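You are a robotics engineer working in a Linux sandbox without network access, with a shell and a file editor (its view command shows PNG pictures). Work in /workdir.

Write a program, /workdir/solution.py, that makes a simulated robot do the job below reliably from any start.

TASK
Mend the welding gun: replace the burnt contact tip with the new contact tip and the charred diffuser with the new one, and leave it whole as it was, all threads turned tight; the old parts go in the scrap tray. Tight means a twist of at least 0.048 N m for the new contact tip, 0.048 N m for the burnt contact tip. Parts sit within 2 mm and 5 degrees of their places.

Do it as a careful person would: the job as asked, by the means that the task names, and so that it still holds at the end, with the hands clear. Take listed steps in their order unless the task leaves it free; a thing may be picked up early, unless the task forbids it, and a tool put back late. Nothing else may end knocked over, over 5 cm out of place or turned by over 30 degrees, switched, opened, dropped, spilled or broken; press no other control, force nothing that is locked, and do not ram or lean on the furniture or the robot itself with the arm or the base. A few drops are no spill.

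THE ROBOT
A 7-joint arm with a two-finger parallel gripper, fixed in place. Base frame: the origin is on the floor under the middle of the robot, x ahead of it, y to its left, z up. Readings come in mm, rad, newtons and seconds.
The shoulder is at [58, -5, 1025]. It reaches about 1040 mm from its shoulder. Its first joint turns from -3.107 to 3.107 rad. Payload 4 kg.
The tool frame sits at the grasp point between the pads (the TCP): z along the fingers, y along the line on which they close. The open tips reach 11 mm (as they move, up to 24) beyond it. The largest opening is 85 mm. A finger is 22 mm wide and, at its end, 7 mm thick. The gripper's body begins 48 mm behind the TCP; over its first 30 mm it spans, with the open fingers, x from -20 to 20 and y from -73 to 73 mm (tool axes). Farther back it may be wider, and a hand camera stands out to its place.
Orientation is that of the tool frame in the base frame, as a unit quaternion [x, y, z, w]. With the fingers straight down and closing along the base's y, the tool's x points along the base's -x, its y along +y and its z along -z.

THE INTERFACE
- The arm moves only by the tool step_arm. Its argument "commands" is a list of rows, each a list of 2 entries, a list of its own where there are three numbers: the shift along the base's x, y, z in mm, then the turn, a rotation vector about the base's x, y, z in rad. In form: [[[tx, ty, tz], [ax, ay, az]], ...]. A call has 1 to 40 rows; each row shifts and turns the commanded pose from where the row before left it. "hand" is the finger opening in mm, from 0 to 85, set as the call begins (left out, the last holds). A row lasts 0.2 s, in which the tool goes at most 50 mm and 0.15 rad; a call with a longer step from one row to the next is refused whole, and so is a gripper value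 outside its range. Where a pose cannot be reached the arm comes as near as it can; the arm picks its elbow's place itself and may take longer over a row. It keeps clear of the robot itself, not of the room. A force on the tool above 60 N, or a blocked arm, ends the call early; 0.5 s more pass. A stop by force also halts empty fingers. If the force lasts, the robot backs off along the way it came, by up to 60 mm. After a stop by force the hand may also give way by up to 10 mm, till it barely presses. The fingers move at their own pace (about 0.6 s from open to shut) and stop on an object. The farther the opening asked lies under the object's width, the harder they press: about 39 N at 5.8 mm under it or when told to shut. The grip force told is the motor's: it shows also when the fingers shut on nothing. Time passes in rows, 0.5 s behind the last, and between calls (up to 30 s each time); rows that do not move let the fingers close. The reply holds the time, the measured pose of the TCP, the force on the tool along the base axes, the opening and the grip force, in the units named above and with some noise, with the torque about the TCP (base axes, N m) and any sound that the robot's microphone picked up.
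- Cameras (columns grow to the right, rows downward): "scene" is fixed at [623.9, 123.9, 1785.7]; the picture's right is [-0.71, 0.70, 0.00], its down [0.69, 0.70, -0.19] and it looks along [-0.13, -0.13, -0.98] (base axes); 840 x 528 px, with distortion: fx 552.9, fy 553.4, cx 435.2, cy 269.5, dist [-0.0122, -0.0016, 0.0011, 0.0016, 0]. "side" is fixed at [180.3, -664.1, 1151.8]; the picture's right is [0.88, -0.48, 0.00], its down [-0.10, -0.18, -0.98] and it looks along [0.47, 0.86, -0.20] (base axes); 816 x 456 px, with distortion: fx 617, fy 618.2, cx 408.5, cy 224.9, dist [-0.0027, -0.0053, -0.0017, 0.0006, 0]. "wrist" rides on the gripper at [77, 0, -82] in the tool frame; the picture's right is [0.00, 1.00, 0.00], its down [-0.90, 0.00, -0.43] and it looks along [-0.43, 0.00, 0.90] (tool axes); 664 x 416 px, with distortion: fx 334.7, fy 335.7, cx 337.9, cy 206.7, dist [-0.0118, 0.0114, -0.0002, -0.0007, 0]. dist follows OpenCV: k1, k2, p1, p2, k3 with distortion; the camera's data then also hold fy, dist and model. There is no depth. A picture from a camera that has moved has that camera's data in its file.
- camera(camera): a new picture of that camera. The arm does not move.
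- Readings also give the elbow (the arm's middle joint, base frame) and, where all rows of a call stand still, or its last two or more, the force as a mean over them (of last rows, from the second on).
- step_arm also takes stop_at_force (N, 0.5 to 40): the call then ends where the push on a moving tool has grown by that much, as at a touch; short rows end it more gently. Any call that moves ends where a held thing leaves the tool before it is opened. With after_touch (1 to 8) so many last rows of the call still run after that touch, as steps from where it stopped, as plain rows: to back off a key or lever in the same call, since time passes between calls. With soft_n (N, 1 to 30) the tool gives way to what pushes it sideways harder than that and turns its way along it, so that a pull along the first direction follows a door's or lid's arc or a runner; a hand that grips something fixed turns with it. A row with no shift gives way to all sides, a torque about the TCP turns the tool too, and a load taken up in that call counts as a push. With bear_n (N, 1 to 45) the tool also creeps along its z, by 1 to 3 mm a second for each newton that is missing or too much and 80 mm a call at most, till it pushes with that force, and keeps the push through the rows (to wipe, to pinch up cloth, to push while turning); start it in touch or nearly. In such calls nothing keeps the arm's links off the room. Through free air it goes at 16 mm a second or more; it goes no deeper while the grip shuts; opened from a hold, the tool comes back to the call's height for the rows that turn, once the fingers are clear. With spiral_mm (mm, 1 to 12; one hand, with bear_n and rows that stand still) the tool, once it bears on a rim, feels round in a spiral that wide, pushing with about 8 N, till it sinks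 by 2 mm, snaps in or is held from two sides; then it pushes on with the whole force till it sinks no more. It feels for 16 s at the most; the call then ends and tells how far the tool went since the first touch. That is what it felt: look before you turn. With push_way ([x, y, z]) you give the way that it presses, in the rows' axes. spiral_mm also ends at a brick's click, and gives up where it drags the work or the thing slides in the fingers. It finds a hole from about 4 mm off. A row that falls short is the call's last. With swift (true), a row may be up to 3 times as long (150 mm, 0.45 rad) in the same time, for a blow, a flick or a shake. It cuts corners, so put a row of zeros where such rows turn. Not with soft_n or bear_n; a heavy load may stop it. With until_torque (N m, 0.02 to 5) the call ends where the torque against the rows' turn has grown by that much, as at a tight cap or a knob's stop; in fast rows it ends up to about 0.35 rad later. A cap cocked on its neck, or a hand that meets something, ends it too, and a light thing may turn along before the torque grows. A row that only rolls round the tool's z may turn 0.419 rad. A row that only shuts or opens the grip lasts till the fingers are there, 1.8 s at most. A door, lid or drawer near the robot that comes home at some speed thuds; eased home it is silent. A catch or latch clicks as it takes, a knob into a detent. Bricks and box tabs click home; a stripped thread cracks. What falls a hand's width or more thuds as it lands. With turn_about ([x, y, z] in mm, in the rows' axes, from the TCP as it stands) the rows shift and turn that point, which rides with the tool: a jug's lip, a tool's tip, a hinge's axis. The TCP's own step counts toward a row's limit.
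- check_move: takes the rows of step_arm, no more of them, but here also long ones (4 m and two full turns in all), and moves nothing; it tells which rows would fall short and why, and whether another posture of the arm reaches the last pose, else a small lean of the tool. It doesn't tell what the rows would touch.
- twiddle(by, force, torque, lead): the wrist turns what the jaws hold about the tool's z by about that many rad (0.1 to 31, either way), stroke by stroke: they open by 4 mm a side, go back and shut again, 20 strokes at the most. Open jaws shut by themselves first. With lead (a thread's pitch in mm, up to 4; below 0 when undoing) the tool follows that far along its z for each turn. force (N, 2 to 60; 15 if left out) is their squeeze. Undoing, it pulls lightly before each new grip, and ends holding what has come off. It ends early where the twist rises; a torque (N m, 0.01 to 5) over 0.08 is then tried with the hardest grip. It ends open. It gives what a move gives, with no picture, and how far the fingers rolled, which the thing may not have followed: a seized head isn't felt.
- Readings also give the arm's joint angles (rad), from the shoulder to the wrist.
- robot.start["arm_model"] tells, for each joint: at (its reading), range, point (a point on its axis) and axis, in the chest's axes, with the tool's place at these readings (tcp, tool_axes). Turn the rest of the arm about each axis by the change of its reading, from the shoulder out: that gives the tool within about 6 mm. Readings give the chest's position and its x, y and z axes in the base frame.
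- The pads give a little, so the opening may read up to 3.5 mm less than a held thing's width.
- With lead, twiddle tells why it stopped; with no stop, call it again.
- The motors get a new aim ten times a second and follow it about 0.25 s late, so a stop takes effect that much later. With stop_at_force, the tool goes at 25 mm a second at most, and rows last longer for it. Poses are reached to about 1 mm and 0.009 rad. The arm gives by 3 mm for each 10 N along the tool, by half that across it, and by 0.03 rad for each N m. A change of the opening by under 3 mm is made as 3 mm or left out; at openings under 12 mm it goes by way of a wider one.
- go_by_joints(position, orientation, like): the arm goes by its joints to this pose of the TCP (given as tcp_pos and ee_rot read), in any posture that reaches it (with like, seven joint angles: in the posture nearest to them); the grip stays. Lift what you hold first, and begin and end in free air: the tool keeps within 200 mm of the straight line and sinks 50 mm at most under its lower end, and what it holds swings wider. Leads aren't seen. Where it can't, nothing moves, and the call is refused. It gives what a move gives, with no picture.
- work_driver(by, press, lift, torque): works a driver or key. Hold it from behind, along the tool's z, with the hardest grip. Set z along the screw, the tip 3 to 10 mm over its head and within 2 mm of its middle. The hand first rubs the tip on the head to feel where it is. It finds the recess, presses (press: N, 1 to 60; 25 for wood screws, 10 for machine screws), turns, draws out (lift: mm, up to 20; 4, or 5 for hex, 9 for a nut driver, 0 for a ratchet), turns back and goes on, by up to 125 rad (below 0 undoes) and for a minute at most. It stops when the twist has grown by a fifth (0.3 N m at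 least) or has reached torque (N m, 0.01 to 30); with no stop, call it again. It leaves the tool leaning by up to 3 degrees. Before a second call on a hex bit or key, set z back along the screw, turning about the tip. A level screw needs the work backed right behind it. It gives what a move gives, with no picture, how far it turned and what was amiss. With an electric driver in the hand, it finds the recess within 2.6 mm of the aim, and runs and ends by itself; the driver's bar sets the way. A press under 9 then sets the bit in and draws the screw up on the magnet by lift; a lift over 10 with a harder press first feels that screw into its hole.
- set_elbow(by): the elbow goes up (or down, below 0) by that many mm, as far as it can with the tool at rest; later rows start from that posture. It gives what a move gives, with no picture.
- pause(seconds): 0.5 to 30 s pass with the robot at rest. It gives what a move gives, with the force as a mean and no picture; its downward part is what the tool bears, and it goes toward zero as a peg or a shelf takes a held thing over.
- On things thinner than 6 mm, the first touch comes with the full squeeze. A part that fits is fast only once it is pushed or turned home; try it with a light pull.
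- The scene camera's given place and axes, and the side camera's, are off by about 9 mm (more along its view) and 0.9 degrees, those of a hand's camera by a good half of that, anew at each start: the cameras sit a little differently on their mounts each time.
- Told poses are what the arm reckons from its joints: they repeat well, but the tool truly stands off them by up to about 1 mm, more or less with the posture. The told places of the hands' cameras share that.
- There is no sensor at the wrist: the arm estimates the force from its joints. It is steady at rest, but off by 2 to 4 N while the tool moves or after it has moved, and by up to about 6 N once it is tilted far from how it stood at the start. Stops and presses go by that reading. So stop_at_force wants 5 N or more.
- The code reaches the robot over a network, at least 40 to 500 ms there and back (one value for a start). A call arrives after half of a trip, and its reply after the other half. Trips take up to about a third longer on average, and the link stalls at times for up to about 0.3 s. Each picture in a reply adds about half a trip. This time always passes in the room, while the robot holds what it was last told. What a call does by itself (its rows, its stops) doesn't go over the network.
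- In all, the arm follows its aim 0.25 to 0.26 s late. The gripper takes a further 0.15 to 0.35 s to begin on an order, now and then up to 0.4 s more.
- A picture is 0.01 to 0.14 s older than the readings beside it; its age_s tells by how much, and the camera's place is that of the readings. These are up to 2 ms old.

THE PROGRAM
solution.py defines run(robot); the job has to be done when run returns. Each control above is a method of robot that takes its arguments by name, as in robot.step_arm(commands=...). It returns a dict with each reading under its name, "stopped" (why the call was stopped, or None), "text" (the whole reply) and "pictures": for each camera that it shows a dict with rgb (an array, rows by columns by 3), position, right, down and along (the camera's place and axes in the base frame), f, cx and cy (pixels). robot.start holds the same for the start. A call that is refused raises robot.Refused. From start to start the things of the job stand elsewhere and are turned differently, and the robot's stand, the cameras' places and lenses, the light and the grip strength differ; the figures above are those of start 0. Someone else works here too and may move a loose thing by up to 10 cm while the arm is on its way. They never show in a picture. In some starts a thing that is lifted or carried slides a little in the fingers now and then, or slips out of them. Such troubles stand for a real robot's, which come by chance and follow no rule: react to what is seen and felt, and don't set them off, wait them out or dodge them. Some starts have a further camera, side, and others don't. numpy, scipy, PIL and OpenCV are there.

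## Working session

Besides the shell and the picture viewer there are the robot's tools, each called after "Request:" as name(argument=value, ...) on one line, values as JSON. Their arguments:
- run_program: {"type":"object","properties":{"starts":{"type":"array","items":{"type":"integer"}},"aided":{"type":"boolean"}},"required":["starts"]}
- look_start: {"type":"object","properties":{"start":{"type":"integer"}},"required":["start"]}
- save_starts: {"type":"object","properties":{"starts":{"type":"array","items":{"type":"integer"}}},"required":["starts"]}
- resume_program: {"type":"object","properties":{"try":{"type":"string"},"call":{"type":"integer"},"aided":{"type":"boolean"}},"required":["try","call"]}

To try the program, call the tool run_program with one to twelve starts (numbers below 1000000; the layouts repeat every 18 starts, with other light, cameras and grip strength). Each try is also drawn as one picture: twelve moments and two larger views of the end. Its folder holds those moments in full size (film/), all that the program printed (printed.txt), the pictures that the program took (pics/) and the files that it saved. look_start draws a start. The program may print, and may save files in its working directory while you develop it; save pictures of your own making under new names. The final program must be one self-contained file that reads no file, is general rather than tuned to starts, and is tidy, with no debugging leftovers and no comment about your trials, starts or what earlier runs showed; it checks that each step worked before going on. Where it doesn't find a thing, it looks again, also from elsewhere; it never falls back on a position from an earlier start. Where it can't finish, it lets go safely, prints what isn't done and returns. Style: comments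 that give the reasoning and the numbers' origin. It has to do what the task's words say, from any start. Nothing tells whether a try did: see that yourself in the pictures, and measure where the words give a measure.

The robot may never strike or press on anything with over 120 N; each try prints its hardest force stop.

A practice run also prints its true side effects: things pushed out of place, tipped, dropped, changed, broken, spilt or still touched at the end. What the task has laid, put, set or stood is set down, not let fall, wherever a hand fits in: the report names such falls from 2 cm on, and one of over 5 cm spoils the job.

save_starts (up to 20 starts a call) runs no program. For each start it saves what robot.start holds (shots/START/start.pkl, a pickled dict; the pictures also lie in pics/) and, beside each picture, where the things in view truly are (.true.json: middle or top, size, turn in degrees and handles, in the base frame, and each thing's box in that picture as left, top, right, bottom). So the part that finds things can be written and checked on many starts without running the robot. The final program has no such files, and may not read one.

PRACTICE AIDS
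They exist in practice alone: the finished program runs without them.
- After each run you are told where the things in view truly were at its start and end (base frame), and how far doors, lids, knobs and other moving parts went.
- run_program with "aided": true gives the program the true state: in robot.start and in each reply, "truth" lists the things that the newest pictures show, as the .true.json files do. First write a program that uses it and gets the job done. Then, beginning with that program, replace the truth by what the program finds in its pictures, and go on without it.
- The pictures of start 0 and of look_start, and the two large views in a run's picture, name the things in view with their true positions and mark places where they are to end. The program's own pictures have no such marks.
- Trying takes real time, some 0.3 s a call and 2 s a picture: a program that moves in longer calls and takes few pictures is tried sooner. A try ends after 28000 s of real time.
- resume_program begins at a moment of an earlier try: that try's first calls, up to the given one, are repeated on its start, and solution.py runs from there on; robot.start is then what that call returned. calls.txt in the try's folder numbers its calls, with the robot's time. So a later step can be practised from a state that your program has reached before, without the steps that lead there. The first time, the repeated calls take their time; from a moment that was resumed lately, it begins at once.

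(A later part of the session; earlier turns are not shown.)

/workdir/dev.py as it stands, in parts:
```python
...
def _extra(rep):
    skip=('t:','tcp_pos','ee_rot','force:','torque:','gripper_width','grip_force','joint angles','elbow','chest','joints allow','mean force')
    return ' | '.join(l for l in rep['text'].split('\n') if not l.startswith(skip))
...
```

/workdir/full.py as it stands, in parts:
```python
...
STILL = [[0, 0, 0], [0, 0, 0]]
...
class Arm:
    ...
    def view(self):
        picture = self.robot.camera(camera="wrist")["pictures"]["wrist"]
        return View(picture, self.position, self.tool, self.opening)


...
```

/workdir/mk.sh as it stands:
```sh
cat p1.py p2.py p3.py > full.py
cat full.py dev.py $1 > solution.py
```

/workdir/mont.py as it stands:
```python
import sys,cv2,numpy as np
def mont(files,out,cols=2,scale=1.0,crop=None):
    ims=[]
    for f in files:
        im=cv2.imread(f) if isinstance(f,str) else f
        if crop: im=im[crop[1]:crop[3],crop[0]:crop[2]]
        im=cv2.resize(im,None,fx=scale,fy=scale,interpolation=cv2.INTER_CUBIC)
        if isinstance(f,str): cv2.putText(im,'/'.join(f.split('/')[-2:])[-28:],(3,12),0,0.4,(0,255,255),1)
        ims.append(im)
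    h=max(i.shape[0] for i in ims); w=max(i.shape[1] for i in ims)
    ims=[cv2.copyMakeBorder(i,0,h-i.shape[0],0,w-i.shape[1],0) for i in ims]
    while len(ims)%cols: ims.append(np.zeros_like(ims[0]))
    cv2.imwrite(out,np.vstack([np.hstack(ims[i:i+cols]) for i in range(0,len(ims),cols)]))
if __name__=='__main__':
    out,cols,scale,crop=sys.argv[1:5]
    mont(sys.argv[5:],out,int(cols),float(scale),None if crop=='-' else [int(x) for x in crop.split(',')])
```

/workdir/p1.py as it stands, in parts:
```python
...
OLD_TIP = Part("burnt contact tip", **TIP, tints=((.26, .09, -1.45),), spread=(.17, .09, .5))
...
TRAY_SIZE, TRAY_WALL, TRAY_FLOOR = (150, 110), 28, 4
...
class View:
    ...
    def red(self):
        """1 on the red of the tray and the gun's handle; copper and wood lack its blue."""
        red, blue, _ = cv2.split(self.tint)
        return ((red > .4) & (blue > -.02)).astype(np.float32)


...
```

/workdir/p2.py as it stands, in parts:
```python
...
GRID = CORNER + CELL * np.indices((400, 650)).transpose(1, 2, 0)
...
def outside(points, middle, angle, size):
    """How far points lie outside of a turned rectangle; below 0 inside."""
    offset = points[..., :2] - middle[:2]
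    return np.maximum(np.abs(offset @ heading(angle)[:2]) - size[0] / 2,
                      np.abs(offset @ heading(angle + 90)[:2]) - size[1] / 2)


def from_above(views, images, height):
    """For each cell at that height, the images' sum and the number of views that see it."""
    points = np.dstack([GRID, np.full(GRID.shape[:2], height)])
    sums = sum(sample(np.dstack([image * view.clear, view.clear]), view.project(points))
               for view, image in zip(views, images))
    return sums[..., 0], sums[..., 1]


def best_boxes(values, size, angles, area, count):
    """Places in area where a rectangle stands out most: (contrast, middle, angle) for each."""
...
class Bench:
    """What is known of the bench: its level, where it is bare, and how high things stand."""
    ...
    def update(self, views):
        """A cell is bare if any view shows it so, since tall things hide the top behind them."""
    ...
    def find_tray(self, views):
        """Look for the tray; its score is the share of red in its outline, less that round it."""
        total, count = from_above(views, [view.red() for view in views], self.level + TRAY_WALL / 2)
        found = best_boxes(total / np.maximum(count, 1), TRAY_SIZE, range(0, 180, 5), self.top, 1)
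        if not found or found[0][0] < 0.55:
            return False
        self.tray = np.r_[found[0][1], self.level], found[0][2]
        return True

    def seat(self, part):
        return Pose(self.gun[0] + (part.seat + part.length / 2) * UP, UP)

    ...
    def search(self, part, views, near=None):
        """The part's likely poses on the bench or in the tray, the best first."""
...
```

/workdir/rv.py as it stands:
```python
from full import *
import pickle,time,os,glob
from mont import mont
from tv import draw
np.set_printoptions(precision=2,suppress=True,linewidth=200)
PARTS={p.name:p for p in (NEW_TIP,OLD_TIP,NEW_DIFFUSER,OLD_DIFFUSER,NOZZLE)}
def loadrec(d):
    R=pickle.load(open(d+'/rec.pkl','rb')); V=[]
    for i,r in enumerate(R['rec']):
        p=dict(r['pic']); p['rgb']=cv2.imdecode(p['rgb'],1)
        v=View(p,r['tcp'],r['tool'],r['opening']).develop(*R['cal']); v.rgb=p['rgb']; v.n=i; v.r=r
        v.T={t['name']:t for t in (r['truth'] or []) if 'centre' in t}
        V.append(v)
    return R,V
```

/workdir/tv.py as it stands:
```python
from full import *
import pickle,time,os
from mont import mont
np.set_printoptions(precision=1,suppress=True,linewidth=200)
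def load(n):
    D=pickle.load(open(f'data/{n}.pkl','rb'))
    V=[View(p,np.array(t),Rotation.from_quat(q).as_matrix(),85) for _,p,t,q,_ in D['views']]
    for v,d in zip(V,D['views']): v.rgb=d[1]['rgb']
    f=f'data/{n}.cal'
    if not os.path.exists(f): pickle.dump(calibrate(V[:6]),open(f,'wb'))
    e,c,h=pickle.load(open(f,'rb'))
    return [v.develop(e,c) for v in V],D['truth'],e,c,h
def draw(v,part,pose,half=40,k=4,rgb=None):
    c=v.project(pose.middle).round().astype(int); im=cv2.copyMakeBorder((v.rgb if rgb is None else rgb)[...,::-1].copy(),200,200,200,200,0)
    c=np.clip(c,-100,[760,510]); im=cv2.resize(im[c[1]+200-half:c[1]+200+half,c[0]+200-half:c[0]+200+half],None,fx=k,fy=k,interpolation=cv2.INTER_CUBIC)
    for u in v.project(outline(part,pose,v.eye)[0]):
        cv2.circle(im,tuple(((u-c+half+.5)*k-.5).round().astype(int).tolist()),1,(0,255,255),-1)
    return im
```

```bash
cd /workdir && python3 - <<'EOF'
s=open('p2.py').read()
old=s[s.index("        if not found or found[0][0] < 0.55:"):s.index("    def seat(self, part):")]
new='''        for score, middle, angle in found:
            # With a part of it out of view, the outline would fit in more ways than one.
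            if score > 0.6 and (count[outside(GRID, middle, angle, TRAY_SIZE) < 12] > 0.5).mean() > 0.9:
                self.tray = np.r_[middle, self.level], angle
                return True
        return False

'''
s=s.replace(old,new)
open('p2.py','w').write(s)
EOF
sh mk.sh; cat > a4.py <<'EOF'
from rv import *
R,V=loadrec('runs/016_start19')
b=Bench(V[:6],R['bench'][0]); b.gun,b.tray=R['bench'][1:]
for vs in (V[:6],V[14:16],V[12:13],V[16:22],V[22:24],V[24:26],V[35:37]):
    total, count = from_above(vs, [view.red() for view in vs], b.level + TRAY_WALL / 2)
    s,m,a=best_boxes(total / np.maximum(count, 1), TRAY_SIZE, range(0, 180, 5), b.top, 2)[0]
    print(s,m,a,(count[outside(GRID, m, a, TRAY_SIZE) < 12] > 0.5).mean(), b.find_tray(vs))
b.find_tray(V[:6])
b.update(V[14:16])
for vs,near in ((V[14:16],np.array([467,367,762.])),(V[16:22],None),(V[28:35],None),(V[22:24],np.array([624,392,747.]))):
    print([(p.middle.round().tolist(),p.axis.round(1).tolist(),round(float(p.score),2)) for p in b.search(OLD_TIP,vs,near)[:4]])
EOF
python3 a4.py
```

```text
0.90722317 [472. 342.] 100 1.0 True
0.76421493 [472. 338.] 100 0.9924515354263167 True
0.84548724 [472. 340.] 100 0.9468176359581403 True
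0.9009662 [472. 342.] 100 1.0 True
0.70820063 [474. 340.] 95 0.8390804597701149 False
0.56105715 [468. 306.] 170 0.6879396122834105 False
0.62382644 [476. 356.] 95 0.7570766855378281 False
[([467.0, 368.0, 763.0], [0.0, 0.0, 1.0], 0.47), ([461.0, 359.0, 751.0], [0.6, 0.8, 0.0], 0.17), ([600.0, 353.0, 759.0], [0.0, 0.0, 1.0], 0.12), ([599.0, 338.0, 747.0], [-0.1, 1.0, 0.0], 0.11)]
[([467.0, 367.0, 763.0], [0.0, 0.0, 1.0], 0.32), ([468.0, 186.0, 759.0], [0.0, 0.0, 1.0], 0.21), ([617.0, 336.0, 747.0], [-0.1, -1.0, 0.0], 0.19), ([468.0, 186.0, 747.0], [0.1, -1.0, 0.0], 0.13)]
[([466.0, 367.0, 763.0], [0.0, 0.0, 1.0], 0.35), ([618.0, 335.0, 747.0], [0.0, -1.0, 0.0], 0.21), ([645.0, 288.0, 767.0], [0.0, 0.0, 1.0], 0.14), ([644.0, 340.0, 759.0], [0.0, 0.0, 1.0], 0.12)]
[([640.0, 322.0, 755.0], [-1.0, 0.3, 0.0], 0.22), ([619.0, 348.0, 759.0], [-0.0, -0.0, -1.0], 0.21), ([639.0, 343.0, 747.0], [1.0, 0.1, 0.0], 0.18), ([617.0, 299.0, 755.0], [-0.0, 1.0, 0.0], 0.13)]
```

Request:
run_program(starts=[19,18,20,21], aided=true)

```text
start 19: the program ran to its end; ended at 705 s after 269 calls; force stops 0; side effects: none; picture: runs/017_start19/film.png
truly, at the start (base frame, mm): new diffuser middle [469.0, 187.0, 751.0], turned -17.0 degrees; new contact tip middle [563.0, -20.0, 746.0], turned 77.0 degrees; gas nozzle middle [630.0, 150.0, 874.0], turned -90.0 degrees; burnt contact tip middle [630.0, 150.0, 892.0], turned -90.0 degrees; scrap tray top [473.0, 341.0, 744.0], turned -82.0 degrees; scrap tray middle [473.0, 341.0, 754.0], turned -82.0 degrees
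truly, at the end (base frame, mm): new diffuser middle [630.0, 150.0, 869.0], turned -17.0 degrees; new contact tip middle [630.0, 150.0, 892.0], turned 123.0 degrees; gas nozzle middle [631.0, 150.0, 874.0], turned -90.0 degrees; burnt contact tip middle [468.0, 368.0, 762.0], turned -121.0 degrees; charred diffuser middle [475.0, 313.0, 755.0], turned -91.0 degrees; scrap tray top [473.0, 341.0, 744.0], turned -82.0 degrees; scrap tray middle [473.0, 341.0, 754.0], turned -82.0 degrees
 [33, 34] [629.8 150.3 894.2] d [-0.   0.2  1. ] 0.45  err [-0.2  0.3  2.2] tilt 0
  inspect new contact tip -> (array([629.8, 150.3, 894.2]), '0.45', ' err [-0.2  0.3  2.2] tilt 0')
install #199 604s gas nozzle
   search gas nozzle [35, 36] [([500.0, 98.0, 779.0], 'S1', (0.38)), ([500.0, 85.0, 754.0], 'L89', (0.1)), ([377.0, 52.0, 754.0], 'L-89', (0.08))] 
  inspect gas nozzle -> (array([500.2,  98.1, 779.2]), '0.38', ' err [-0.8  0.1  1.2] tilt 0')
take #205 612s gas nozzle
   refine gas nozzle [37] [500.2  97.5 779.2] d [ 0.  -0.6  0. ] 0.44  err [-0.8 -0.5  1.2] tilt 0
  grip gas nozzle [499.6  98.  797.3] yaw 270 pitch 0 w 25.2 f 44 [-0.5  0.  18.1] -0
put_on #220 632s
   in hand gas nozzle 38 exp [-0.5  0.  18.1] -0.1 got [-0.5  0.  18.7] -0.8 0.29 true [-0.3 -0.2 19.4] 0
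  carry -> (array([629.9, 150.8, 893.9]), 270, 1) [ 0.1  0.8 -0.4  1.   0.3  1.5  1.1]
   #227 644s step_arm {'stop_at_force': 7} [629.9, 150.8, 907.3] F [-0.3, 1.6, -0.4] w 25.2 stopped in row 22: touch
   #228 646s step_arm {'bear_n': 12} [629.7, 150.8, 901.3] F [-2.3, 1.1, 7.8] w 25.2 
   refine gas nozzle [39, 40] [629.5 150.5 882.7] d [-0.4  0.4  7.5] 0.42  err [-0.5  0.5  0.7] tilt 0
  inspect gas nozzle -> (array([629.5, 150.5, 882.7]), '0.42', ' err [-0.5  0.5  0.7] tilt 0')
press_home #237 658s
   #245 668s step_arm {'stop_at_force': 7} [630.2, 150.8, 943.3] F [-1.2, 1.9, -2.1] w 0.0 stopped in row 7: touch
   #246 670s step_arm {'bear_n': 25} [632.2, 151.9, 942.0] F [-6.0, 0.6, 25.8] w 0.0 
   #247 673s step_arm {'bear_n': 35} [631.8, 151.8, 936.5] F [-9.2, -0.4, 35.8] w 0.0 heard: snap
   refine gas nozzle [41, 42] [630.7 150.7 874.9] d [ 0.9  0.6 -0.3] 0.45  err [-0.3  0.7  0.9] tilt 1
  inspect gas nozzle -> (array([630.7, 150.7, 874.9]), '0.45', ' err [-0.3  0.7  0.9] tilt 1')
remove #255 682s burnt contact tip
   search burnt contact tip [43, 44] [([467.0, 368.0, 763.0], 'S1', (0.5)), ([477.0, 313.0, 763.0], 'S1', (0.19)), ([477.0, 313.0, 763.0], 'S1', (0.19))] 
  inspect burnt contact tip -> (array([467.2, 368. , 763.2]), '0.50', ' err [-0.8 -0.   1.2] tilt 0')
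remove #261 692s charred diffuser
   search charred diffuser [45, 46] [([475.0, 313.0, 756.0], 'S1', (0.45)), ([476.0, 313.0, 755.0], 'L-163', (0.23)), ([465.0, 370.0, 755.0], 'L6', (0.06))] 
  inspect charred diffuser -> (array([475. , 313.4, 756.2]), '0.45', ' err [0.  0.4 1.2] tilt 0')
The gun is mended and the old parts are in the scrap tray.
withdraw #267 700s
calls 269 pics 47 cpu 30 lowest elbow 1031.0

start 18: the program ran to its end; ended at 702 s after 255 calls; force stops 0; side effects: none; picture: runs/017_start18/film.png
truly, at the start (base frame, mm): new diffuser middle [745.0, 43.0, 751.0], turned 163.0 degrees; new contact tip middle [564.0, 83.0, 746.0], turned -168.0 degrees; gas nozzle middle [680.0, 100.0, 874.0], turned -90.0 degrees; burnt contact tip middle [680.0, 100.0, 892.0], turned -90.0 degrees; scrap tray top [536.0, 230.0, 744.0], turned -111.0 degrees
truly, at the end (base frame, mm): new diffuser middle [680.0, 100.0, 869.0], turned 163.0 degrees; new contact tip middle [680.0, 100.0, 892.0], turned 156.0 degrees; gas nozzle middle [680.0, 100.0, 874.0], turned -90.0 degrees; burnt contact tip middle [546.0, 252.0, 762.0], turned -167.0 degrees; charred diffuser middle [523.0, 200.0, 755.0], turned -60.0 degrees; scrap tray top [536.0, 230.0, 744.0], turned -111.0 degrees; scrap tray middle [536.0, 230.0, 754.0], turned -111.0 degrees
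, 1.0, 753.0], 'L-31', (0.1))] 
  inspect gas nozzle -> (array([584.5,  -2.3, 778.9]), '0.34', ' err [ 0.5 -0.3  0.9] tilt 0')
take #197 601s gas nozzle
   refine gas nozzle [36] [584.3  -2.3 778.9] d [-0.1 -0.1  0. ] 0.33  err [ 0.3 -0.3  0.9] tilt 0
  grip gas nozzle [584.4  -2.  797. ] yaw 60 pitch 0 w 25.3 f 45 [ 0.4 -0.  18.1] -0
put_on #204 616s
   in hand gas nozzle 37 exp [ 0.4 -0.  18.1] -0.2 got [-0.2  0.  18.9] -1.2 0.45 true [ 0.4  0.1 18.1] 0
  carry -> (array([679.7,  99.4, 893.8]), 60, 1) [-0.1  1.  -1.   0.8 -2.4 -1.6  0.6]
   #211 630s step_arm {'stop_at_force': 7} [679.6, 99.0, 906.8] F [1.1, -0.6, -0.3] w 25.3 stopped in row 22: touch
   #212 632s step_arm {'bear_n': 12} [679.5, 99.1, 903.3] F [-0.8, -2.0, 8.0] w 25.3 
   refine gas nozzle [38, 39] [679.5  99.2 884.7] d [-0.5 -0.7  9.8] 0.42  err [-0.5  0.2  0.7] tilt 1
  inspect gas nozzle -> (array([679.5,  99.2, 884.7]), '0.42', ' err [-0.5  0.2  0.7] tilt 1')
press_home #221 646s
   #229 659s step_arm {'stop_at_force': 7} [679.1, 100.3, 946.0] F [-0.1, -0.4, 2.4] w 0.0 stopped in row 7: touch
   #230 661s step_arm {'bear_n': 25} [680.0, 101.9, 941.7] F [-1.0, 1.1, 24.1] w 0.0 
   #231 663s step_arm {'bear_n': 35} [680.1, 102.0, 936.1] F [-3.8, 0.4, 35.3] w 0.0 heard: snap
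      check: would fall short: row 12, 13, 14, 15 (row 12: joint 7 at its end (1 is at the shoulder); short by 1.0 mm and 0.07 rad; another posture of the arm reac
      check: would fall short: row 19, 20, 21, 22, 23 (row 19: joint 6, 7 at its end (1 is at the shoulder); short by 1.0 mm and 0.052 rad; another posture of the 
   refine gas nozzle [40, 41] [680.1  99.8 875.4] d [ 0.1 -0.1  0.4] 0.45  err [ 0.1 -0.2  1.4] tilt 0
  inspect gas nozzle -> (array([680.1,  99.8, 875.4]), '0.45', ' err [ 0.1 -0.2  1.4] tilt 0')
remove #241 676s burnt contact tip
   search burnt contact tip [42, 43] [([545.0, 253.0, 763.0], 'S1', (0.49)), ([528.0, 199.0, 763.0], 'S-1', (0.25)), ([528.0, 201.0, 763.0], 'S-1', (0.24))] 
  inspect burnt contact tip -> (array([545.4, 252.6, 762.9]), '0.49', ' err [-0.6  0.6  0.9] tilt 0')
remove #247 686s charred diffuser
   search charred diffuser [44, 45] [([523.0, 200.0, 756.0], 'S1', (0.47)), ([521.0, 200.0, 754.0], 'L-3', (0.24)), ([543.0, 258.0, 756.0], 'S1', (0.09))] 
  inspect charred diffuser -> (array([522.7, 200.1, 755.9]), '0.47', ' err [-0.3  0.1  0.9] tilt 0')
The gun is mended and the old parts are in the scrap tray.
withdraw #253 696s
calls 255 pics 46 cpu 30 lowest elbow 1100.0

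start 20: the program ran to its end; ended at 727 s after 280 calls; force stops 0; side effects: none; picture: runs/017_start20/film.png
truly, at the start (base frame, mm): new diffuser middle [578.0, 32.0, 751.0], turned -156.0 degrees; new contact tip middle [424.0, 119.0, 746.0], turned -176.0 degrees; gas nozzle middle [530.0, 100.0, 874.0], turned -90.0 degrees; burnt contact tip middle [530.0, 100.0, 892.0], turned -90.0 degrees; scrap tray top [391.0, 339.0, 744.0], turned -80.0 degrees
truly, at the end (base frame, mm): new diffuser middle [530.0, 100.0, 869.0], turned -155.0 degrees; new contact tip middle [530.0, 100.0, 892.0], turned 53.0 degrees; gas nozzle middle [530.0, 100.0, 874.0], turned -90.0 degrees; burnt contact tip middle [384.0, 366.0, 762.0], turned -121.0 degrees; charred diffuser middle [391.0, 311.0, 755.0], turned -90.0 degrees; scrap tray top [391.0, 339.0, 744.0], turned -80.0 degrees; leaflet middle [798.0, 165.0, 873.0], turned -96.0 degrees; scrap tray middle [391.0, 339.0, 754.0], turned -80.0 degrees
rokes: 2 | stopped: the twist at the wrist rose to the torque asked for
   refine new contact tip [36, 37] [529.9 100.4 893.5] d [-0.1  0.3  0.6] 0.45  err [-0.1  0.4  1.5] tilt 0
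  inspect new contact tip -> (array([529.9, 100.4, 893.5]), '0.45', ' err [-0.1  0.4  1.5] tilt 0')
install #220 626s gas nozzle
   search gas nozzle [38, 39] [([410.0, 28.0, 779.0], 'S1', (0.36)), ([385.0, 32.0, 753.0], 'L-6', (0.08)), ([278.0, 38.0, 753.0], 'L89', (0.03))] 
  inspect gas nozzle -> (array([410.5,  27.8, 778.9]), '0.36', ' err [ 0.5 -0.2  0.9] tilt 0')
take #226 635s gas nozzle
   refine gas nozzle [40] [410.5  27.6 778.9] d [ 0.  -0.2  0. ] 0.34  err [ 0.5 -0.4  0.9] tilt 0
  grip gas nozzle [410.6  27.7 796.9] yaw 90 pitch -0 w 25.2 f 45 [ 0.1  0.  18. ] 0
put_on #234 650s
   in hand gas nozzle 41 exp [ 0.1  0.  18. ] 0.1 got [-0.3  0.  18.9] -0.8 0.39 true [ 0.1 -0.5 18. ] 0
  carry -> (array([530. ,  99.5, 893.9]), 90, 1) [ 0.6  0.5  0.7  1.5 -0.4  1.3 -1.5]
   #240 662s step_arm {'stop_at_force': 7} [530.0, 99.4, 904.0] F [2.7, 1.3, -3.0] w 25.2 stopped in row 22: touch
   #241 665s step_arm {'bear_n': 12} [530.0, 99.6, 900.1] F [-2.4, -0.5, 11.0] w 25.2 
   refine gas nozzle [42, 43] [529.9  99.7 881.3] d [-0.1 -0.4  6.4] 0.46  err [-0.1  0.7  0.3] tilt 1
  inspect gas nozzle -> (array([529.9,  99.7, 881.3]), '0.46', ' err [-0.1  0.7  0.3] tilt 1')
press_home #250 678s
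   #257 688s step_arm {'stop_at_force': 7} [530.5, 100.7, 943.1] F [0.9, -0.3, 4.4] w 0.0 stopped in row 5: touch
   #258 690s step_arm {'bear_n': 25} [531.5, 101.1, 936.0] F [-3.0, 1.1, 24.5] w 0.0 heard: snap
   refine gas nozzle [44, 45] [530.4 100.2 874.6] d [ 0.4  0.1 -0.4] 0.39  err [0.4 0.2 0.6] tilt 1
  inspect gas nozzle -> (array([530.4, 100.2, 874.6]), '0.39', ' err [0.4 0.2 0.6] tilt 1')
remove #266 701s burnt contact tip
   search burnt contact tip [46, 47] [([384.0, 366.0, 763.0], 'S1', (0.47)), ([383.0, 363.0, 751.0], 'L-86', (0.21)), ([394.0, 318.0, 763.0], 'S1', (0.19))] 
  inspect burnt contact tip -> (array([383.9, 366.4, 762.9]), '0.47', ' err [-0.1  0.4  0.9] tilt 0')
remove #272 712s charred diffuser
   search charred diffuser [48, 49] [([391.0, 311.0, 756.0], 'S1', (0.49)), ([390.0, 311.0, 754.0], 'L7', (0.25)), ([377.0, 368.0, 754.0], 'L-31', (0.07))] 
  inspect charred diffuser -> (array([391.4, 311.5, 755.9]), '0.49', ' err [0.4 0.5 0.9] tilt 0')
The gun is mended and the old parts are in the scrap tray.
withdraw #278 721s
calls 280 pics 50 cpu 32 lowest elbow 990.0

start 21: the program ran to its end; ended at 364 s after 125 calls; force stops 0; side effects: none; picture: runs/017_start21/film.png
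truly, at the start (base frame, mm): new diffuser middle [618.0, -77.0, 751.0], turned -88.0 degrees; new contact tip middle [545.0, -10.0, 746.0], turned -74.0 degrees; gas nozzle middle [680.0, 200.0, 874.0], turned -90.0 degrees; burnt contact tip middle [680.0, 200.0, 892.0], turned -90.0 degrees; scrap tray top [564.0, 454.0, 744.0], turned -118.0 degrees
truly, at the end (base frame, mm): new diffuser middle [618.0, -77.0, 751.0], turned -88.0 degrees; new contact tip middle [545.0, -10.0, 746.0], turned -74.0 degrees; gas nozzle middle [544.0, 233.0, 778.0], turned -91.0 degrees; burnt contact tip middle [576.0, 476.0, 762.0], turned 15.0 degrees; charred diffuser middle [510.0, 323.0, 750.0], turned 133.0 degrees; scrap tray top [564.0, 454.0, 744.0], turned -118.0 degrees
ar: 1
   #88 303s step_arm {} [680.2, 200.0, 885.6] F [0.7, 0.6, 0.5] w 32.8 stops so far: 1
   #89 304s step_arm {} [680.3, 200.2, 886.8] F [0.3, -0.2, 0.6] w 32.8 stops so far: 1
   #90 306s step_arm {'hand': 0} [680.3, 200.1, 886.8] F [0.1, -0.2, 1.6] w 14.0 stops so far: 1
LOST #90 306s charred diffuser
   #91 307s step_arm {'hand': 33.0} [680.3, 200.6, 886.8] F [0.4, -0.7, 0.1] w 33.5 stops so far: 1
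   #92 310s pause {'seconds': 2} [680.3, 200.5, 886.8] F [0.3, -0.6, 0.2] w 33.5 stops so far: 1
   #94 313s step_arm {} [679.4, 200.2, 930.7] F [2.1, -0.4, -1.3] w 33.5 stops so far: 1
   #95 314s step_arm {'hand': 85} [679.4, 200.2, 930.6] F [2.2, -0.3, -1.4] w 85.3 stops so far: 1
   #98 319s step_arm {} [679.8, 200.5, 930.3] F [0.1, 0.4, -0.1] w 85.3 stops so far: 1
   refine charred diffuser [16, 17] [681.8 200.7 867.1] d [ 1.8  0.2 -3. ] 0.01  err [ 171.8 -122.3  117.1] tilt 90
  inspect charred diffuser -> None
LOOK_OVER #99 319s
   #101 324s step_arm {} [499.4, 100.1, 1090.3] F [1.1, -1.7, 0.1] w 85.3 stops so far: 1
   #104 328s step_arm {} [480.6, 329.2, 1090.2] F [-0.5, -0.4, -1.0] w 85.3 stops so far: 1
   #107 332s step_arm {} [540.7, 239.6, 1090.4] F [-0.6, -0.4, -0.3] w 85.3 stops so far: 1
   #110 337s step_arm {} [560.1, -59.7, 1089.5] F [-0.6, 0.2, -1.2] w 85.3 stops so far: 1
   #113 342s step_arm {} [500.0, 100.1, 1090.2] F [0.5, -0.6, -0.5] w 85.3 stops so far: 1
   #116 345s step_arm {} [499.9, -120.0, 1090.0] F [0.7, -0.4, 0.8] w 85.3 stops so far: 1
   search charred diffuser [18, 19, 20, 21, 22, 23] [([510.0, 324.0, 751.0], 'L-136', (0.44)), ([512.0, 322.0, 752.0], 'S1', (0.29)), ([546.0, -7.0, 752.0], 'S1', (0.15))] 
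   #119 354s step_arm {} [510.1, 324.4, 810.8] F [1.9, 0.0, 0.2] w 85.3 stops so far: 1
   #122 358s step_arm {} [510.6, 324.6, 810.5] F [-0.4, -0.8, -0.9] w 85.3 stops so far: 1
   search charred diffuser [24, 25] [([510.0, 324.0, 751.0], 'L-136', (0.41)), ([508.0, 320.0, 752.0], 'S1', (0.21)), ([495.0, 402.0, 752.0], 'S1', (0.12))] 
  inspect charred diffuser -> (array([510.1, 323.8, 750.6]), '0.41', ' err [0.1 0.8 0.6] tilt 90')
take #123 358s charred diffuser
Stopped: the hand can't get at the charred diffuser. Not done: scrap the charred diffuser; put on the new diffuser; screw in the new tip; press the nozzle home; see that the old parts are still in the tray.
withdraw #123 358s
   #125 364s step_arm {} [500.0, 99.9, 1090.8] F [-1.5, 0.0, 0.0] w 85.3 stops so far: 1
calls 125 pics 26 cpu 18 lowest elbow 1161.0
```

```bash
cd /workdir && cp full.py good_017.py; grep -v "step_arm {} .*stops so far" runs/017_start21/printed.txt | cut -c1-300 | head -60; sed -n 55,100p runs/017_start21/calls.txt | cut -c1-220
```

```text
survey #0 0s
   refine gas nozzle [6, 7, 8] [679.9 200.5 875.1] d [ 0.6 -0.3  0.3] 0.40  err [-0.1  0.5  1.1] tilt 0
   search new contact tip [0, 1, 2, 3, 4, 5] [([545.0, -8.0, 747.0], 'L105', (0.56)), ([545.0, -9.0, 759.0], 'S1', (0.45)), ([544.0, -3.0, 759.0], 'S-1', (0.45))] 
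   search new diffuser [0, 1, 2, 3, 4, 5] [([620.0, -75.0, 752.0], 'S1', (0.48)), ([620.0, -76.0, 751.0], 'L-173', (0.31)), ([835.0, -38.0, 751.0], 'L-138', (0.24))] holes 0.00/-0.02
remove #22 39s gas nozzle
take #22 39s gas nozzle
  grip gas nozzle [679.8 200.1 893.3] yaw 270 pitch -0 w 25.2 f 53 [ 0.4  0.  18.2] 0
park #32 62s
   in hand gas nozzle 9 exp [ 0.4  0.  18.2] 0.2 got [ 0.6  0.  20.6] -4.8 0.43 true [ 0.8  0.4 20.3] 4
  carry -> (array([544. , 235.1, 799.7]), 270, 5) [ 0.9  0.9  0.7  1.5 -0.5  1.   1.5]
   #37 70s step_arm {'stop_at_force': 7} [543.7, 234.4, 798.6] F [0.8, -0.9, 0.2] w 25.2 stops so far: 1 | stopped in row 8: touch
   #38 72s step_arm {'hand': 39.0} [543.7, 234.4, 798.6] F [1.0, -0.5, 0.1] w 39.6 stops so far: 1
   #42 78s step_arm {'hand': 85} [543.5, 233.3, 838.1] F [1.3, -0.3, 0.0] w 85.0 stops so far: 1
   search gas nozzle [10, 11] [([544.0, 233.0, 779.0], 'S1', (0.39)), ([546.0, 220.0, 754.0], 'L96', (0.13)), ([508.0, 324.0, 779.0], 'S1', (0.04))] 
  inspect gas nozzle -> (array([543.9, 233.3, 779.1]), '0.39', ' err [-0.1  0.3  1.1] tilt 0')
remove #46 83s burnt contact tip
take #46 83s burnt contact tip
   #49 90s step_arm {'hand': 26} [680.3, 201.3, 955.1] F [0.5, -0.9, -0.2] w 25.6 stops so far: 1
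   #51 95s step_arm {'stop_at_force': 7} [679.5, 200.7, 912.9] F [1.3, 0.5, -0.4] w 25.6 stops so far: 1
   #56 101s step_arm {'hand': 0} [679.5, 200.0, 913.0] F [0.1, -2.4, -0.8] w 11.9 stops so far: 1
  grip burnt contact tip [679.5 200.  913. ] yaw 180 pitch -0 w 11.9 f 53 [ 0.4 -0.  19.9] 0
   #57 163s twiddle {'by': -31, 'force': 60, 'lead': -1.25} [680.0, 200.0, 916.6] F [1.3, -1.7, 1.9] w 18.4 stops so far: 1 | fingers rolled: -12.392 | strokes: 5
   #58 238s twiddle {'by': -31, 'force': 60, 'lead': -1.25} [679.7, 200.1, 918.8] F [0.0, -1.1, 0.4] w 18.4 stops so far: 1 | fingers rolled: -12.741 | strokes: 5
   #59 258s twiddle {'by': -31, 'force': 60, 'lead': -1.25} [680.2, 200.5, 923.6] F [0.3, 0.2, 0.0] w 11.9 stops so far: 1 | fingers rolled: -3.316 | strokes: 2 | stopped: it has come off its thread and is still held
   #60 259s step_arm {'hand': 0} [680.2, 200.5, 923.5] F [0.3, 0.0, -0.1] w 11.9 stops so far: 1
  grip burnt contact tip [680.2 200.5 923.5] yaw 370 pitch -0 w 11.9 f 53 [ 0.4 -0.  19.8] 0
put_in_tray #61 260s
   in hand burnt contact tip 13 exp [ 0.4 -0.  19.8] 0.1 got [ 0.3  0.  20.5] -0.4 0.43 true [ 0.6  0.5 21.5] 1
  carry -> (array([575.9, 475.3, 783.6]), 285, 0) [ 0.7  1.2 -0.2  0.5  0.2  1.4  1. ]
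   #69 273s step_arm {'stop_at_force': 7} [575.9, 475.6, 783.7] F [1.3, -1.3, 0.2] w 11.9 stops so far: 1 | stopped in row 9: touch
   #70 274s step_arm {'hand': 26} [575.9, 475.6, 783.7] F [1.4, -1.1, -0.2] w 26.3 stops so far: 1
   #74 280s step_arm {'hand': 85} [576.0, 475.0, 823.3] F [1.1, 0.1, -0.2] w 85.3 stops so far: 1
   search burnt contact tip [14, 15] [([576.0, 476.0, 763.0], 'S1', (0.45)), ([669.0, 388.0, 755.0], 'L-33', (0.23)), ([665.0, 402.0, 759.0], 'S-1', (0.23))] 
  inspect burnt contact tip -> (array([575.7, 475.8, 763.1]), '0.45', ' err [-0.3 -0.2  1.1] tilt 0')
remove #78 285s charred diffuser
take #78 285s charred diffuser
   #81 293s step_arm {'hand': 33.0} [679.0, 200.4, 924.2] F [2.5, -0.8, -0.3] w 32.8 stops so far: 1
   #86 301s step_arm {'stop_at_force': 7} [680.7, 200.3, 886.5] F [1.6, 0.0, -0.5] w 32.8 stops so far: 1
   #90 306s step_arm {'hand': 0} [680.3, 200.1, 886.8] F [0.1, -0.2, 1.6] w 14.0 stops so far: 1
LOST #90 306s charred diffuser
   #91 307s step_arm {'hand': 33.0} [680.3, 200.6, 886.8] F [0.4, -0.7, 0.1] w 33.5 stops so far: 1
   #92 310s pause {'seconds': 2} [680.3, 200.5, 886.8] F [0.3, -0.6, 0.2] w 33.5 stops so far: 1
   #95 314s step_arm {'hand': 85} [679.4, 200.2, 930.6] F [2.2, -0.3, -1.4] w 85.3 stops so far: 1
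   refine charred diffuser [16, 17] [681.8 200.7 867.1] d [ 1.8  0.2 -3. ] 0.01  err [ 171.8 -122.3  117.1] tilt 90
  inspect charred diffuser -> None
LOOK_OVER #99 319s
   search charred diffuser [18, 19, 20, 21, 22, 23] [([510.0, 324.0, 751.0], 'L-136', (0.44)), ([512.0, 322.0, 752.0], 'S1', (0.29)), ([546.0, -7.0, 752.0], 'S1', (0.15))] 
   search charred diffuser [24, 25] [([510.0, 324.0, 751.0], 'L-136', (0.41)), ([508.0, 320.0, 752.0], 'S1', (0.21)), ([495.0, 402.0, 752.0], 'S1', (0.12))] 
  inspect charred diffuser -> (array([510.1, 323.8, 750.6]), '0.41', ' err [0.1 0.8 0.6] tilt 90')
take #123 358s charred diffuser
Stopped: the hand can't get at the charred diffuser. Not done: scrap the charred diffuser; put on the new diffuser; screw in the new tip; press the nozzle home; see that the old parts are still in the tray.
withdraw #123 358s
calls 125 pics 26 cpu 18 lowest elbow 1161.0
55 99.0 s step_arm
56 100.7 s step_arm
57 163.4 s twiddle
58 237.5 s twiddle
59 257.8 s twiddle
60 258.9 s step_arm
61 260.4 s step_arm
62 260.6 s check_move
63 264.7 s step_arm
64 264.9 s camera
65 265.7 s check_move
66 268.7 s step_arm
67 268.9 s camera
68 270.2 s step_arm
69 272.6 s step_arm
70 274.0 s step_arm
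71 275.9 s step_arm
72 276.2 s check_move
73 278.5 s step_arm
74 280.1 s step_arm
75 280.3 s camera
76 280.7 s check_move
77 285.0 s step_arm
78 285.2 s camera
79 286.9 s check_move
80 291.3 s step_arm
81 293.4 s step_arm
82 294.4 s step_arm
83 295.5 s step_arm
84 296.6 s step_arm
85 297.7 s step_arm
86 300.6 s step_arm
87 301.7 s step_arm
88 302.7 s step_arm
89 303.8 s step_arm
90 305.5 s step_arm
91 307.0 s step_arm
92 309.7 s pause
93 309.9 s check_move
94 312.6 s step_arm
95 314.3 s step_arm
96 314.5 s camera
97 314.9 s check_move
98 319.1 s step_arm
99 319.3 s camera
100 320.2 s check_move
```

View /workdir/runs/017_start21/film.png

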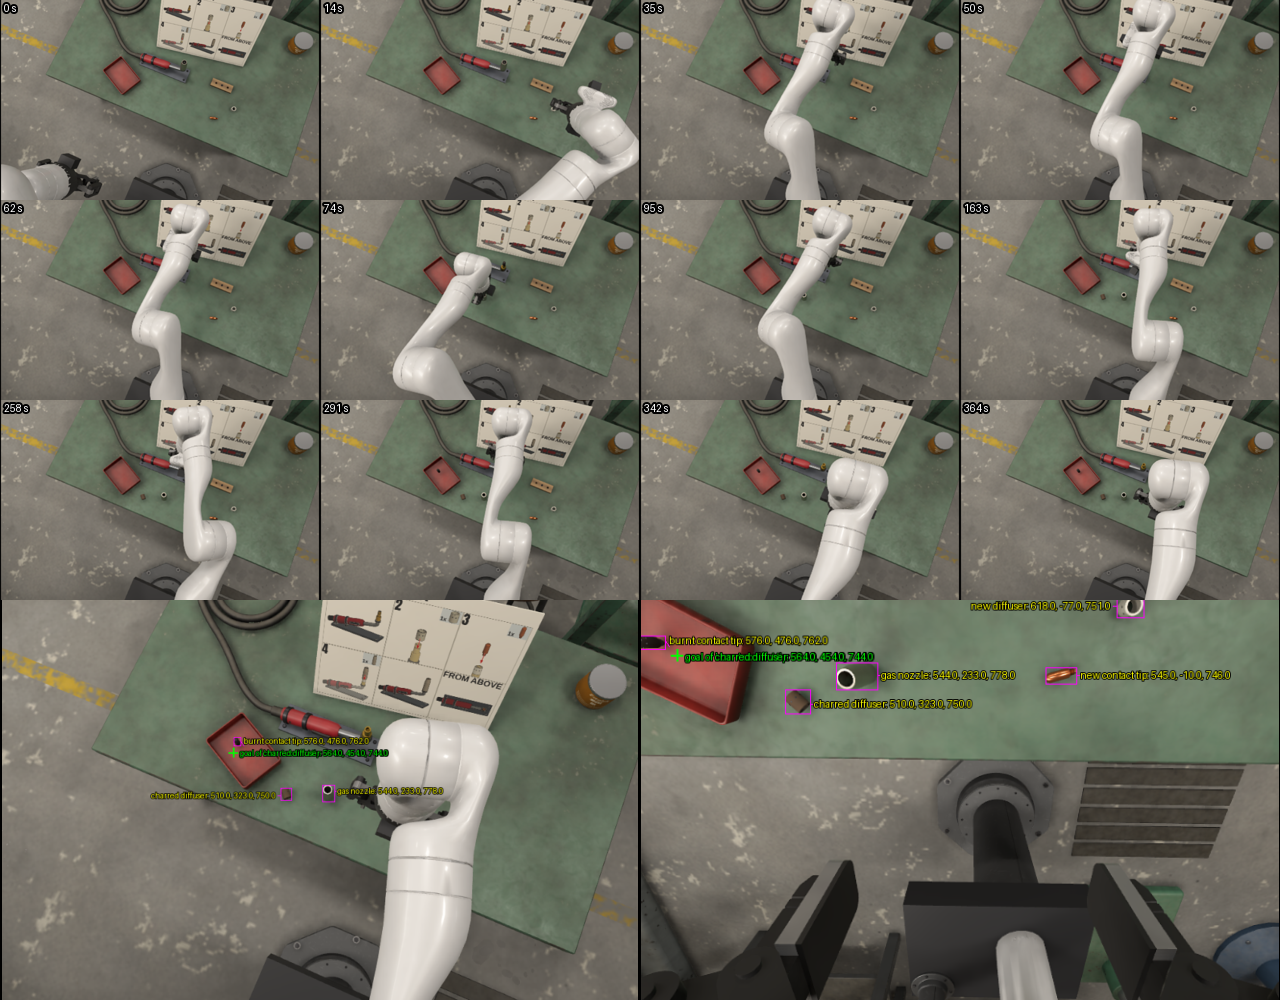

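```bash
cd /workdir && sed -n 5,24p runs/017_start21/printed.txt | cut -c1-400; sed -n 22,40p runs/017_start21/calls.txt; cat > a5.py <<'EOF'
from rv import *
R,V=loadrec('runs/017_start21')
for v in V[6:14]: print(v.n,v.r['call'],{k:(t['centre'],t['tilt']) for k,t in v.T.items() if 'diff' in k or 'nozz' in k})
cv2.imwrite('v/a.png',np.vstack([np.hstack([V[i].rgb[...,::-1] for i in p]) for p in ((8,9),(10,11))]))
EOF
python3 a5.py; ls runs/017_start21/film
```

```text
remove #22 39s gas nozzle
take #22 39s gas nozzle
  grip gas nozzle [679.8 200.1 893.3] yaw 270 pitch -0 w 25.2 f 53 [ 0.4  0.  18.2] 0
   #32 62s step_arm {} [681.9, 199.8, 900.8] F [3.5, 0.7, -1.1] w 25.2 stops so far: 1 | stopped in row 12: the arm was blocked
park #32 62s
   #34 67s step_arm {} [542.7, 233.2, 816.3] F [2.5, 0.3, -0.2] w 25.2 heard: pop, thud | stops so far: 1
   in hand gas nozzle 9 exp [ 0.4  0.  18.2] 0.2 got [ 0.6  0.  20.6] -4.8 0.43 true [ 0.8  0.4 20.3] 4
   #36 68s step_arm {} [544.2, 235.1, 819.8] F [2.3, 1.3, -1.5] w 25.2 stops so far: 1
  carry -> (array([544. , 235.1, 799.7]), 270, 5) [ 0.9  0.9  0.7  1.5 -0.5  1.   1.5]
   #37 70s step_arm {'stop_at_force': 7} [543.7, 234.4, 798.6] F [0.8, -0.9, 0.2] w 25.2 stops so far: 1 | stopped in row 8: touch
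   #38 72s step_arm {'hand': 39.0} [543.7, 234.4, 798.6] F [1.0, -0.5, 0.1] w 39.6 stops so far: 1
   #39 74s step_arm {} [543.7, 234.8, 859.7] F [0.2, -1.4, 0.3] w 39.6 stops so far: 1
   #41 76s step_arm {} [543.6, 233.3, 838.0] F [1.3, -0.4, -0.1] w 39.6 stops so far: 1
   #42 78s step_arm {'hand': 85} [543.5, 233.3, 838.1] F [1.3, -0.3, 0.0] w 85.0 stops so far: 1
   #45 83s step_arm {} [543.7, 232.8, 837.8] F [0.4, -0.5, -0.6] w 85.0 stops so far: 1
   search gas nozzle [10, 11] [([544.0, 233.0, 779.0], 'S1', (0.39)), ([546.0, 220.0, 754.0], 'L96', (0.13)), ([508.0, 324.0, 779.0], 'S1', (0.04))] 
  inspect gas nozzle -> (array([543.9, 233.3, 779.1]), '0.39', ' err [-0.1  0.3  1.1] tilt 0')
remove #46 83s burnt contact tip
take #46 83s burnt contact tip
   #48 88s step_arm {} [680.3, 201.3, 955.3] F [0.3, -1.1, -0.3] w 85.0 stops so far: 1
22 39.3 s camera
23 44.3 s check_move
24 46.2 s step_arm
25 48.0 s step_arm
26 49.1 s step_arm
27 50.2 s step_arm
28 51.3 s step_arm
29 52.4 s step_arm
30 56.5 s step_arm
31 58.3 s step_arm
32 61.9 s step_arm
33 62.2 s check_move
34 66.7 s step_arm
35 66.9 s camera
36 68.2 s step_arm
37 70.5 s step_arm
38 72.0 s step_arm
39 74.3 s step_arm
40 74.5 s check_move
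6 16 {'new diffuser': ([618.0, -77.0, 751.0], 0), 'gas nozzle': ([680.0, 200.0, 874.0], 0)}
7 19 {'new diffuser': ([618.0, -77.0, 751.0], 0), 'gas nozzle': ([680.0, 200.0, 874.0], 0)}
8 22 {'new diffuser': ([618.0, -77.0, 751.0], 0), 'gas nozzle': ([680.0, 200.0, 874.0], 0)}
9 35 {'new diffuser': ([618.0, -77.0, 751.0], 0), 'gas nozzle': ([543.0, 234.0, 796.0], 4), 'charred diffuser': ([510.0, 323.0, 750.0], 90)}
10 43 {'new diffuser': ([618.0, -77.0, 751.0], 0), 'gas nozzle': ([544.0, 233.0, 778.0], 0), 'charred diffuser': ([510.0, 323.0, 750.0], 90)}
11 46 {'new diffuser': ([618.0, -77.0, 751.0], 0), 'gas nozzle': ([544.0, 233.0, 778.0], 0), 'charred diffuser': ([510.0, 323.0, 750.0], 90)}
12 64 {'new diffuser': ([618.0, -77.0, 751.0], 0), 'gas nozzle': ([544.0, 233.0, 778.0], 0), 'charred diffuser': ([510.0, 323.0, 750.0], 90)}
13 67 {'new diffuser': ([618.0, -77.0, 751.0], 0), 'gas nozzle': ([544.0, 233.0, 778.0], 0)}
00_0s.png
01_14s.png
02_35s.png
03_50s.png
04_62s.png
05_74s.png
06_95s.png
07_163s.png
08_258s.png
09_291s.png
10_342s.png
11_364s.png
```

```bash
cd /workdir && cat > x1.py <<'EOF'
def run(robot):
    r=robot.start; print(r['tcp_pos'], r['joint angles'])
    for i in range(14):
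        r=robot.step_arm(commands=[[[0,0,3],[0,0,0]]]*2+[STILL]*3)
        print(6*(i+1), r['tcp_pos'], r['force'], r['torque'], np.round(Rotation.from_quat(r['ee_rot']).as_matrix()[:2,2],3).tolist(), _extra(r)[:200])
EOF
sh mk.sh x1.py
```

```text
(no output)
```

Request:
resume_program(try="017_start21", call=31, aided=true)

```text
start 21: the program ran to its end; ended at 83 s after 14 calls; force stops 0; side effects: wg nozzle is still touched; picture: runs/018_start21/film.png
truly, at the start (base frame, mm): new diffuser middle [618.0, -77.0, 751.0], turned -88.0 degrees; new contact tip middle [545.0, -10.0, 746.0], turned -74.0 degrees; gas nozzle middle [680.0, 200.0, 874.0], turned -90.0 degrees; burnt contact tip middle [680.0, 200.0, 892.0], turned -90.0 degrees; scrap tray top [564.0, 454.0, 744.0], turned -118.0 degrees
truly, at the end (base frame, mm): new diffuser middle [618.0, -77.0, 751.0], turned -88.0 degrees; new contact tip middle [545.0, -10.0, 746.0], turned -74.0 degrees; gas nozzle middle [681.0, 200.0, 875.0], turned -90.0 degrees; burnt contact tip middle [680.0, 200.0, 892.0], turned -90.0 degrees; scrap tray top [564.0, 454.0, 744.0], turned -118.0 degrees; leaflet middle [888.0, 172.0, 873.0], turned -81.0 degrees; scrap tray middle [564.0, 454.0, 754.0], turned -118.0 degrees
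[679.9, 200.0, 893.5] [0.543, 1.005, 0.688, 0.843, -0.574, 1.442, 1.527]
6 [680.0, 200.0, 893.5] [2.8, -0.6, -14.8] [0.17, 0.1, 0.03] [-0.003, 0.003] 
12 [680.2, 200.1, 893.6] [4.8, 0.2, -18.2] [0.2, -0.01, 0.01] [-0.006, 0.003] 
18 [680.3, 200.2, 893.6] [6.5, 1.2, -18.5] [0.27, -0.08, 0.02] [-0.008, -0.003] 
24 [680.4, 200.4, 893.7] [8.3, 1.8, -18.9] [0.29, -0.14, 0.02] [-0.013, -0.004] 
30 [680.4, 200.3, 893.7] [10.7, 2.9, -19.6] [0.3, -0.28, 0.02] [-0.016, -0.007] 
36 [680.5, 200.4, 893.9] [3.2, -0.3, -7.0] [0.08, 0.31, -0.03] [-0.016, -0.01] stops so far: 1 | stopped in row 5: the arm was blocked; the commanded pose is now the measured one
42 [680.5, 200.3, 893.9] [6.1, 0.5, -12.9] [0.17, 0.02, 0.03] [-0.016, -0.01] stops so far: 1
48 [680.6, 200.4, 893.9] [8.3, 1.2, -18.7] [0.19, -0.1, 0.04] [-0.018, -0.013] stops so far: 1
54 [680.7, 200.5, 894.0] [10.4, 2.0, -19.1] [0.27, -0.2, 0.0] [-0.02, -0.014] stops so far: 1
60 [680.8, 200.6, 894.0] [12.3, 2.7, -19.7] [0.28, -0.29, 0.03] [-0.025, -0.017] stops so far: 1
66 [680.9, 200.6, 894.1] [14.3, 3.7, -20.0] [0.3, -0.39, 0.03] [-0.027, -0.021] stops so far: 1
72 [681.0, 200.5, 894.4] [3.6, 0.5, -5.5] [0.12, -0.01, -0.04] [-0.028, -0.023] stops so far: 2 | stopped in row 5: the arm was blocked; the commanded pose is now the measured one
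78 [681.0, 200.5, 894.4] [5.9, 1.1, -11.9] [0.21, -0.01, 0.02] [-0.028, -0.023] stops so far: 2
84 [681.0, 200.6, 894.5] [8.2, 1.9, -17.9] [0.26, -0.16, 0.02] [-0.03, -0.024] stops so far: 2
```

```bash
cd /workdir
cat > a6.py <<'EOF'
import pickle,numpy as np,json,glob
from scipy.spatial.transform import Rotation as Ro
from scipy.optimize import least_squares
np.set_printoptions(precision=2,suppress=True,linewidth=200)
G={}
for n in range(18,36):
    D=pickle.load(open(f'data/{n}.pkl','rb'))
    T=D['truth']; T=T if isinstance(T,dict) else {t['name']:t for t in T if 'centre' in t}
    G[n]=T['gas nozzle']['centre']
print(G)
S=pickle.load(open('shots/3/start.pkl','rb')); M=S['arm_model']; print(M); print(S['chest position'])
EOF
python3 a6.py
cat > x1.py <<'EOF'
def run(robot):
    r=robot.start; print(r['tcp_pos'], r['joint angles'])
    def p(r): print(r['tcp_pos'], r['force'], r['torque'], np.round(Rotation.from_quat(r['ee_rot']).as_matrix()[:2,2],3).tolist(), _extra(r)[:200])
    p(robot.step_arm(commands=[[[0,0,3],[0,0,0]]]*4+[STILL]*3))
    for s in (-1,1,-1,1):
        p(robot.step_arm(commands=[[[0,0,0],[0,0,s*.12]]]*5+[STILL]*3))
EOF
sh mk.sh x1.py
```

```text
{18: [680.0, 100.0, 874.0], 19: [630.0, 150.0, 874.0], 20: [530.0, 100.0, 874.0], 21: [680.0, 200.0, 874.0], 22: [680.0, 200.0, 874.0], 23: [630.0, 200.0, 874.0], 24: [580.0, 50.0, 874.0], 25: [530.0, 50.0, 874.0], 26: [580.0, 250.0, 874.0], 27: [630.0, 50.0, 874.0], 28: [680.0, 150.0, 874.0], 29: [630.0, 50.0, 874.0], 30: [680.0, 150.0, 874.0], 31: [630.0, 50.0, 874.0], 32: [580.0, 50.0, 874.0], 33: [580.0, 150.0, 874.0], 34: [580.0, 150.0, 874.0], 35: [680.0, 150.0, 874.0]}
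{'at': [-1.89665, -0.51522, -1.22836, 1.54915, -0.49201, 1.7544, -2.52497], 'range': [[-3.05433, 3.05433], [-2.19911, 2.19911], [-3.05433, 3.05433], [0.03491, 2.53073], [-3.05433, 3.05433], [-2.04204, 2.04204], [-3.05433, 3.05433]], 'point': [[60.0, 0.0, -128.4], [54.9, 1.7, 0.0], [82.0, 102.0, 183.1], [118.9, 204.4, 363.2], [289.8, 90.3, 398.6], [374.9, 30.2, 418.1], [375.2, 30.2, 250.7]], 'axis': [[0.0, 0.0, 1.0], [0.9474, -0.3201, 0.0], [-0.1577, -0.4668, -0.8702], [0.5805, 0.669, -0.4641], [-0.802, 0.5682, -0.1842], [0.578, 0.816, 0.0002], [-0.0015, 0.0008, 1.0]], 'slides': [False, False, False, False, False, False, False], 'tcp': [375.4, 30.1, 108.6], 'tool_axes': [[-1.0, -0.0003, -0.0015], [-0.0003, 1.0, -0.0008], [0.0015, -0.0008, -1.0]]}
[0.0, -0.1, 1024.8]
```

Request:
resume_program(try="017_start21", call=31, aided=true)

```text
start 21: the program ran to its end; ended at 70 s after 5 calls; force stops 0; side effects: wg nozzle is still touched; picture: runs/019_start21/film.png
truly, at the start (base frame, mm): new diffuser middle [618.0, -77.0, 751.0], turned -88.0 degrees; new contact tip middle [545.0, -10.0, 746.0], turned -74.0 degrees; gas nozzle middle [680.0, 200.0, 874.0], turned -90.0 degrees; burnt contact tip middle [680.0, 200.0, 892.0], turned -90.0 degrees; scrap tray top [564.0, 454.0, 744.0], turned -118.0 degrees
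truly, at the end (base frame, mm): new diffuser middle [618.0, -77.0, 751.0], turned -88.0 degrees; new contact tip middle [545.0, -10.0, 746.0], turned -74.0 degrees; gas nozzle middle [680.0, 200.0, 885.0], turned -90.0 degrees; scrap tray top [564.0, 454.0, 744.0], turned -118.0 degrees; leaflet middle [888.0, 172.0, 873.0], turned -81.0 degrees; scrap tray middle [564.0, 454.0, 754.0], turned -118.0 degrees
[679.9, 200.0, 893.5] [0.543, 1.005, 0.688, 0.843, -0.574, 1.442, 1.527]
[680.0, 200.1, 893.6] [6.5, 0.4, -18.7] [0.19, -0.06, 0.03] [-0.004, 0.001] 
[680.0, 200.2, 899.2] [3.0, -0.3, -14.4] [0.08, 0.28, 0.09] [-0.003, 0.001] 
[679.7, 200.3, 905.1] [-0.4, 0.0, -1.6] [-0.15, -0.05, -0.22] [-0.003, 0.0] 
[679.7, 200.5, 904.8] [0.0, 1.3, -0.2] [-0.07, 0.04, -0.29] [0.0, -0.004] 
[679.6, 200.3, 904.6] [1.6, -0.5, -4.0] [0.05, 0.26, -0.12] [0.0, 0.0]
```

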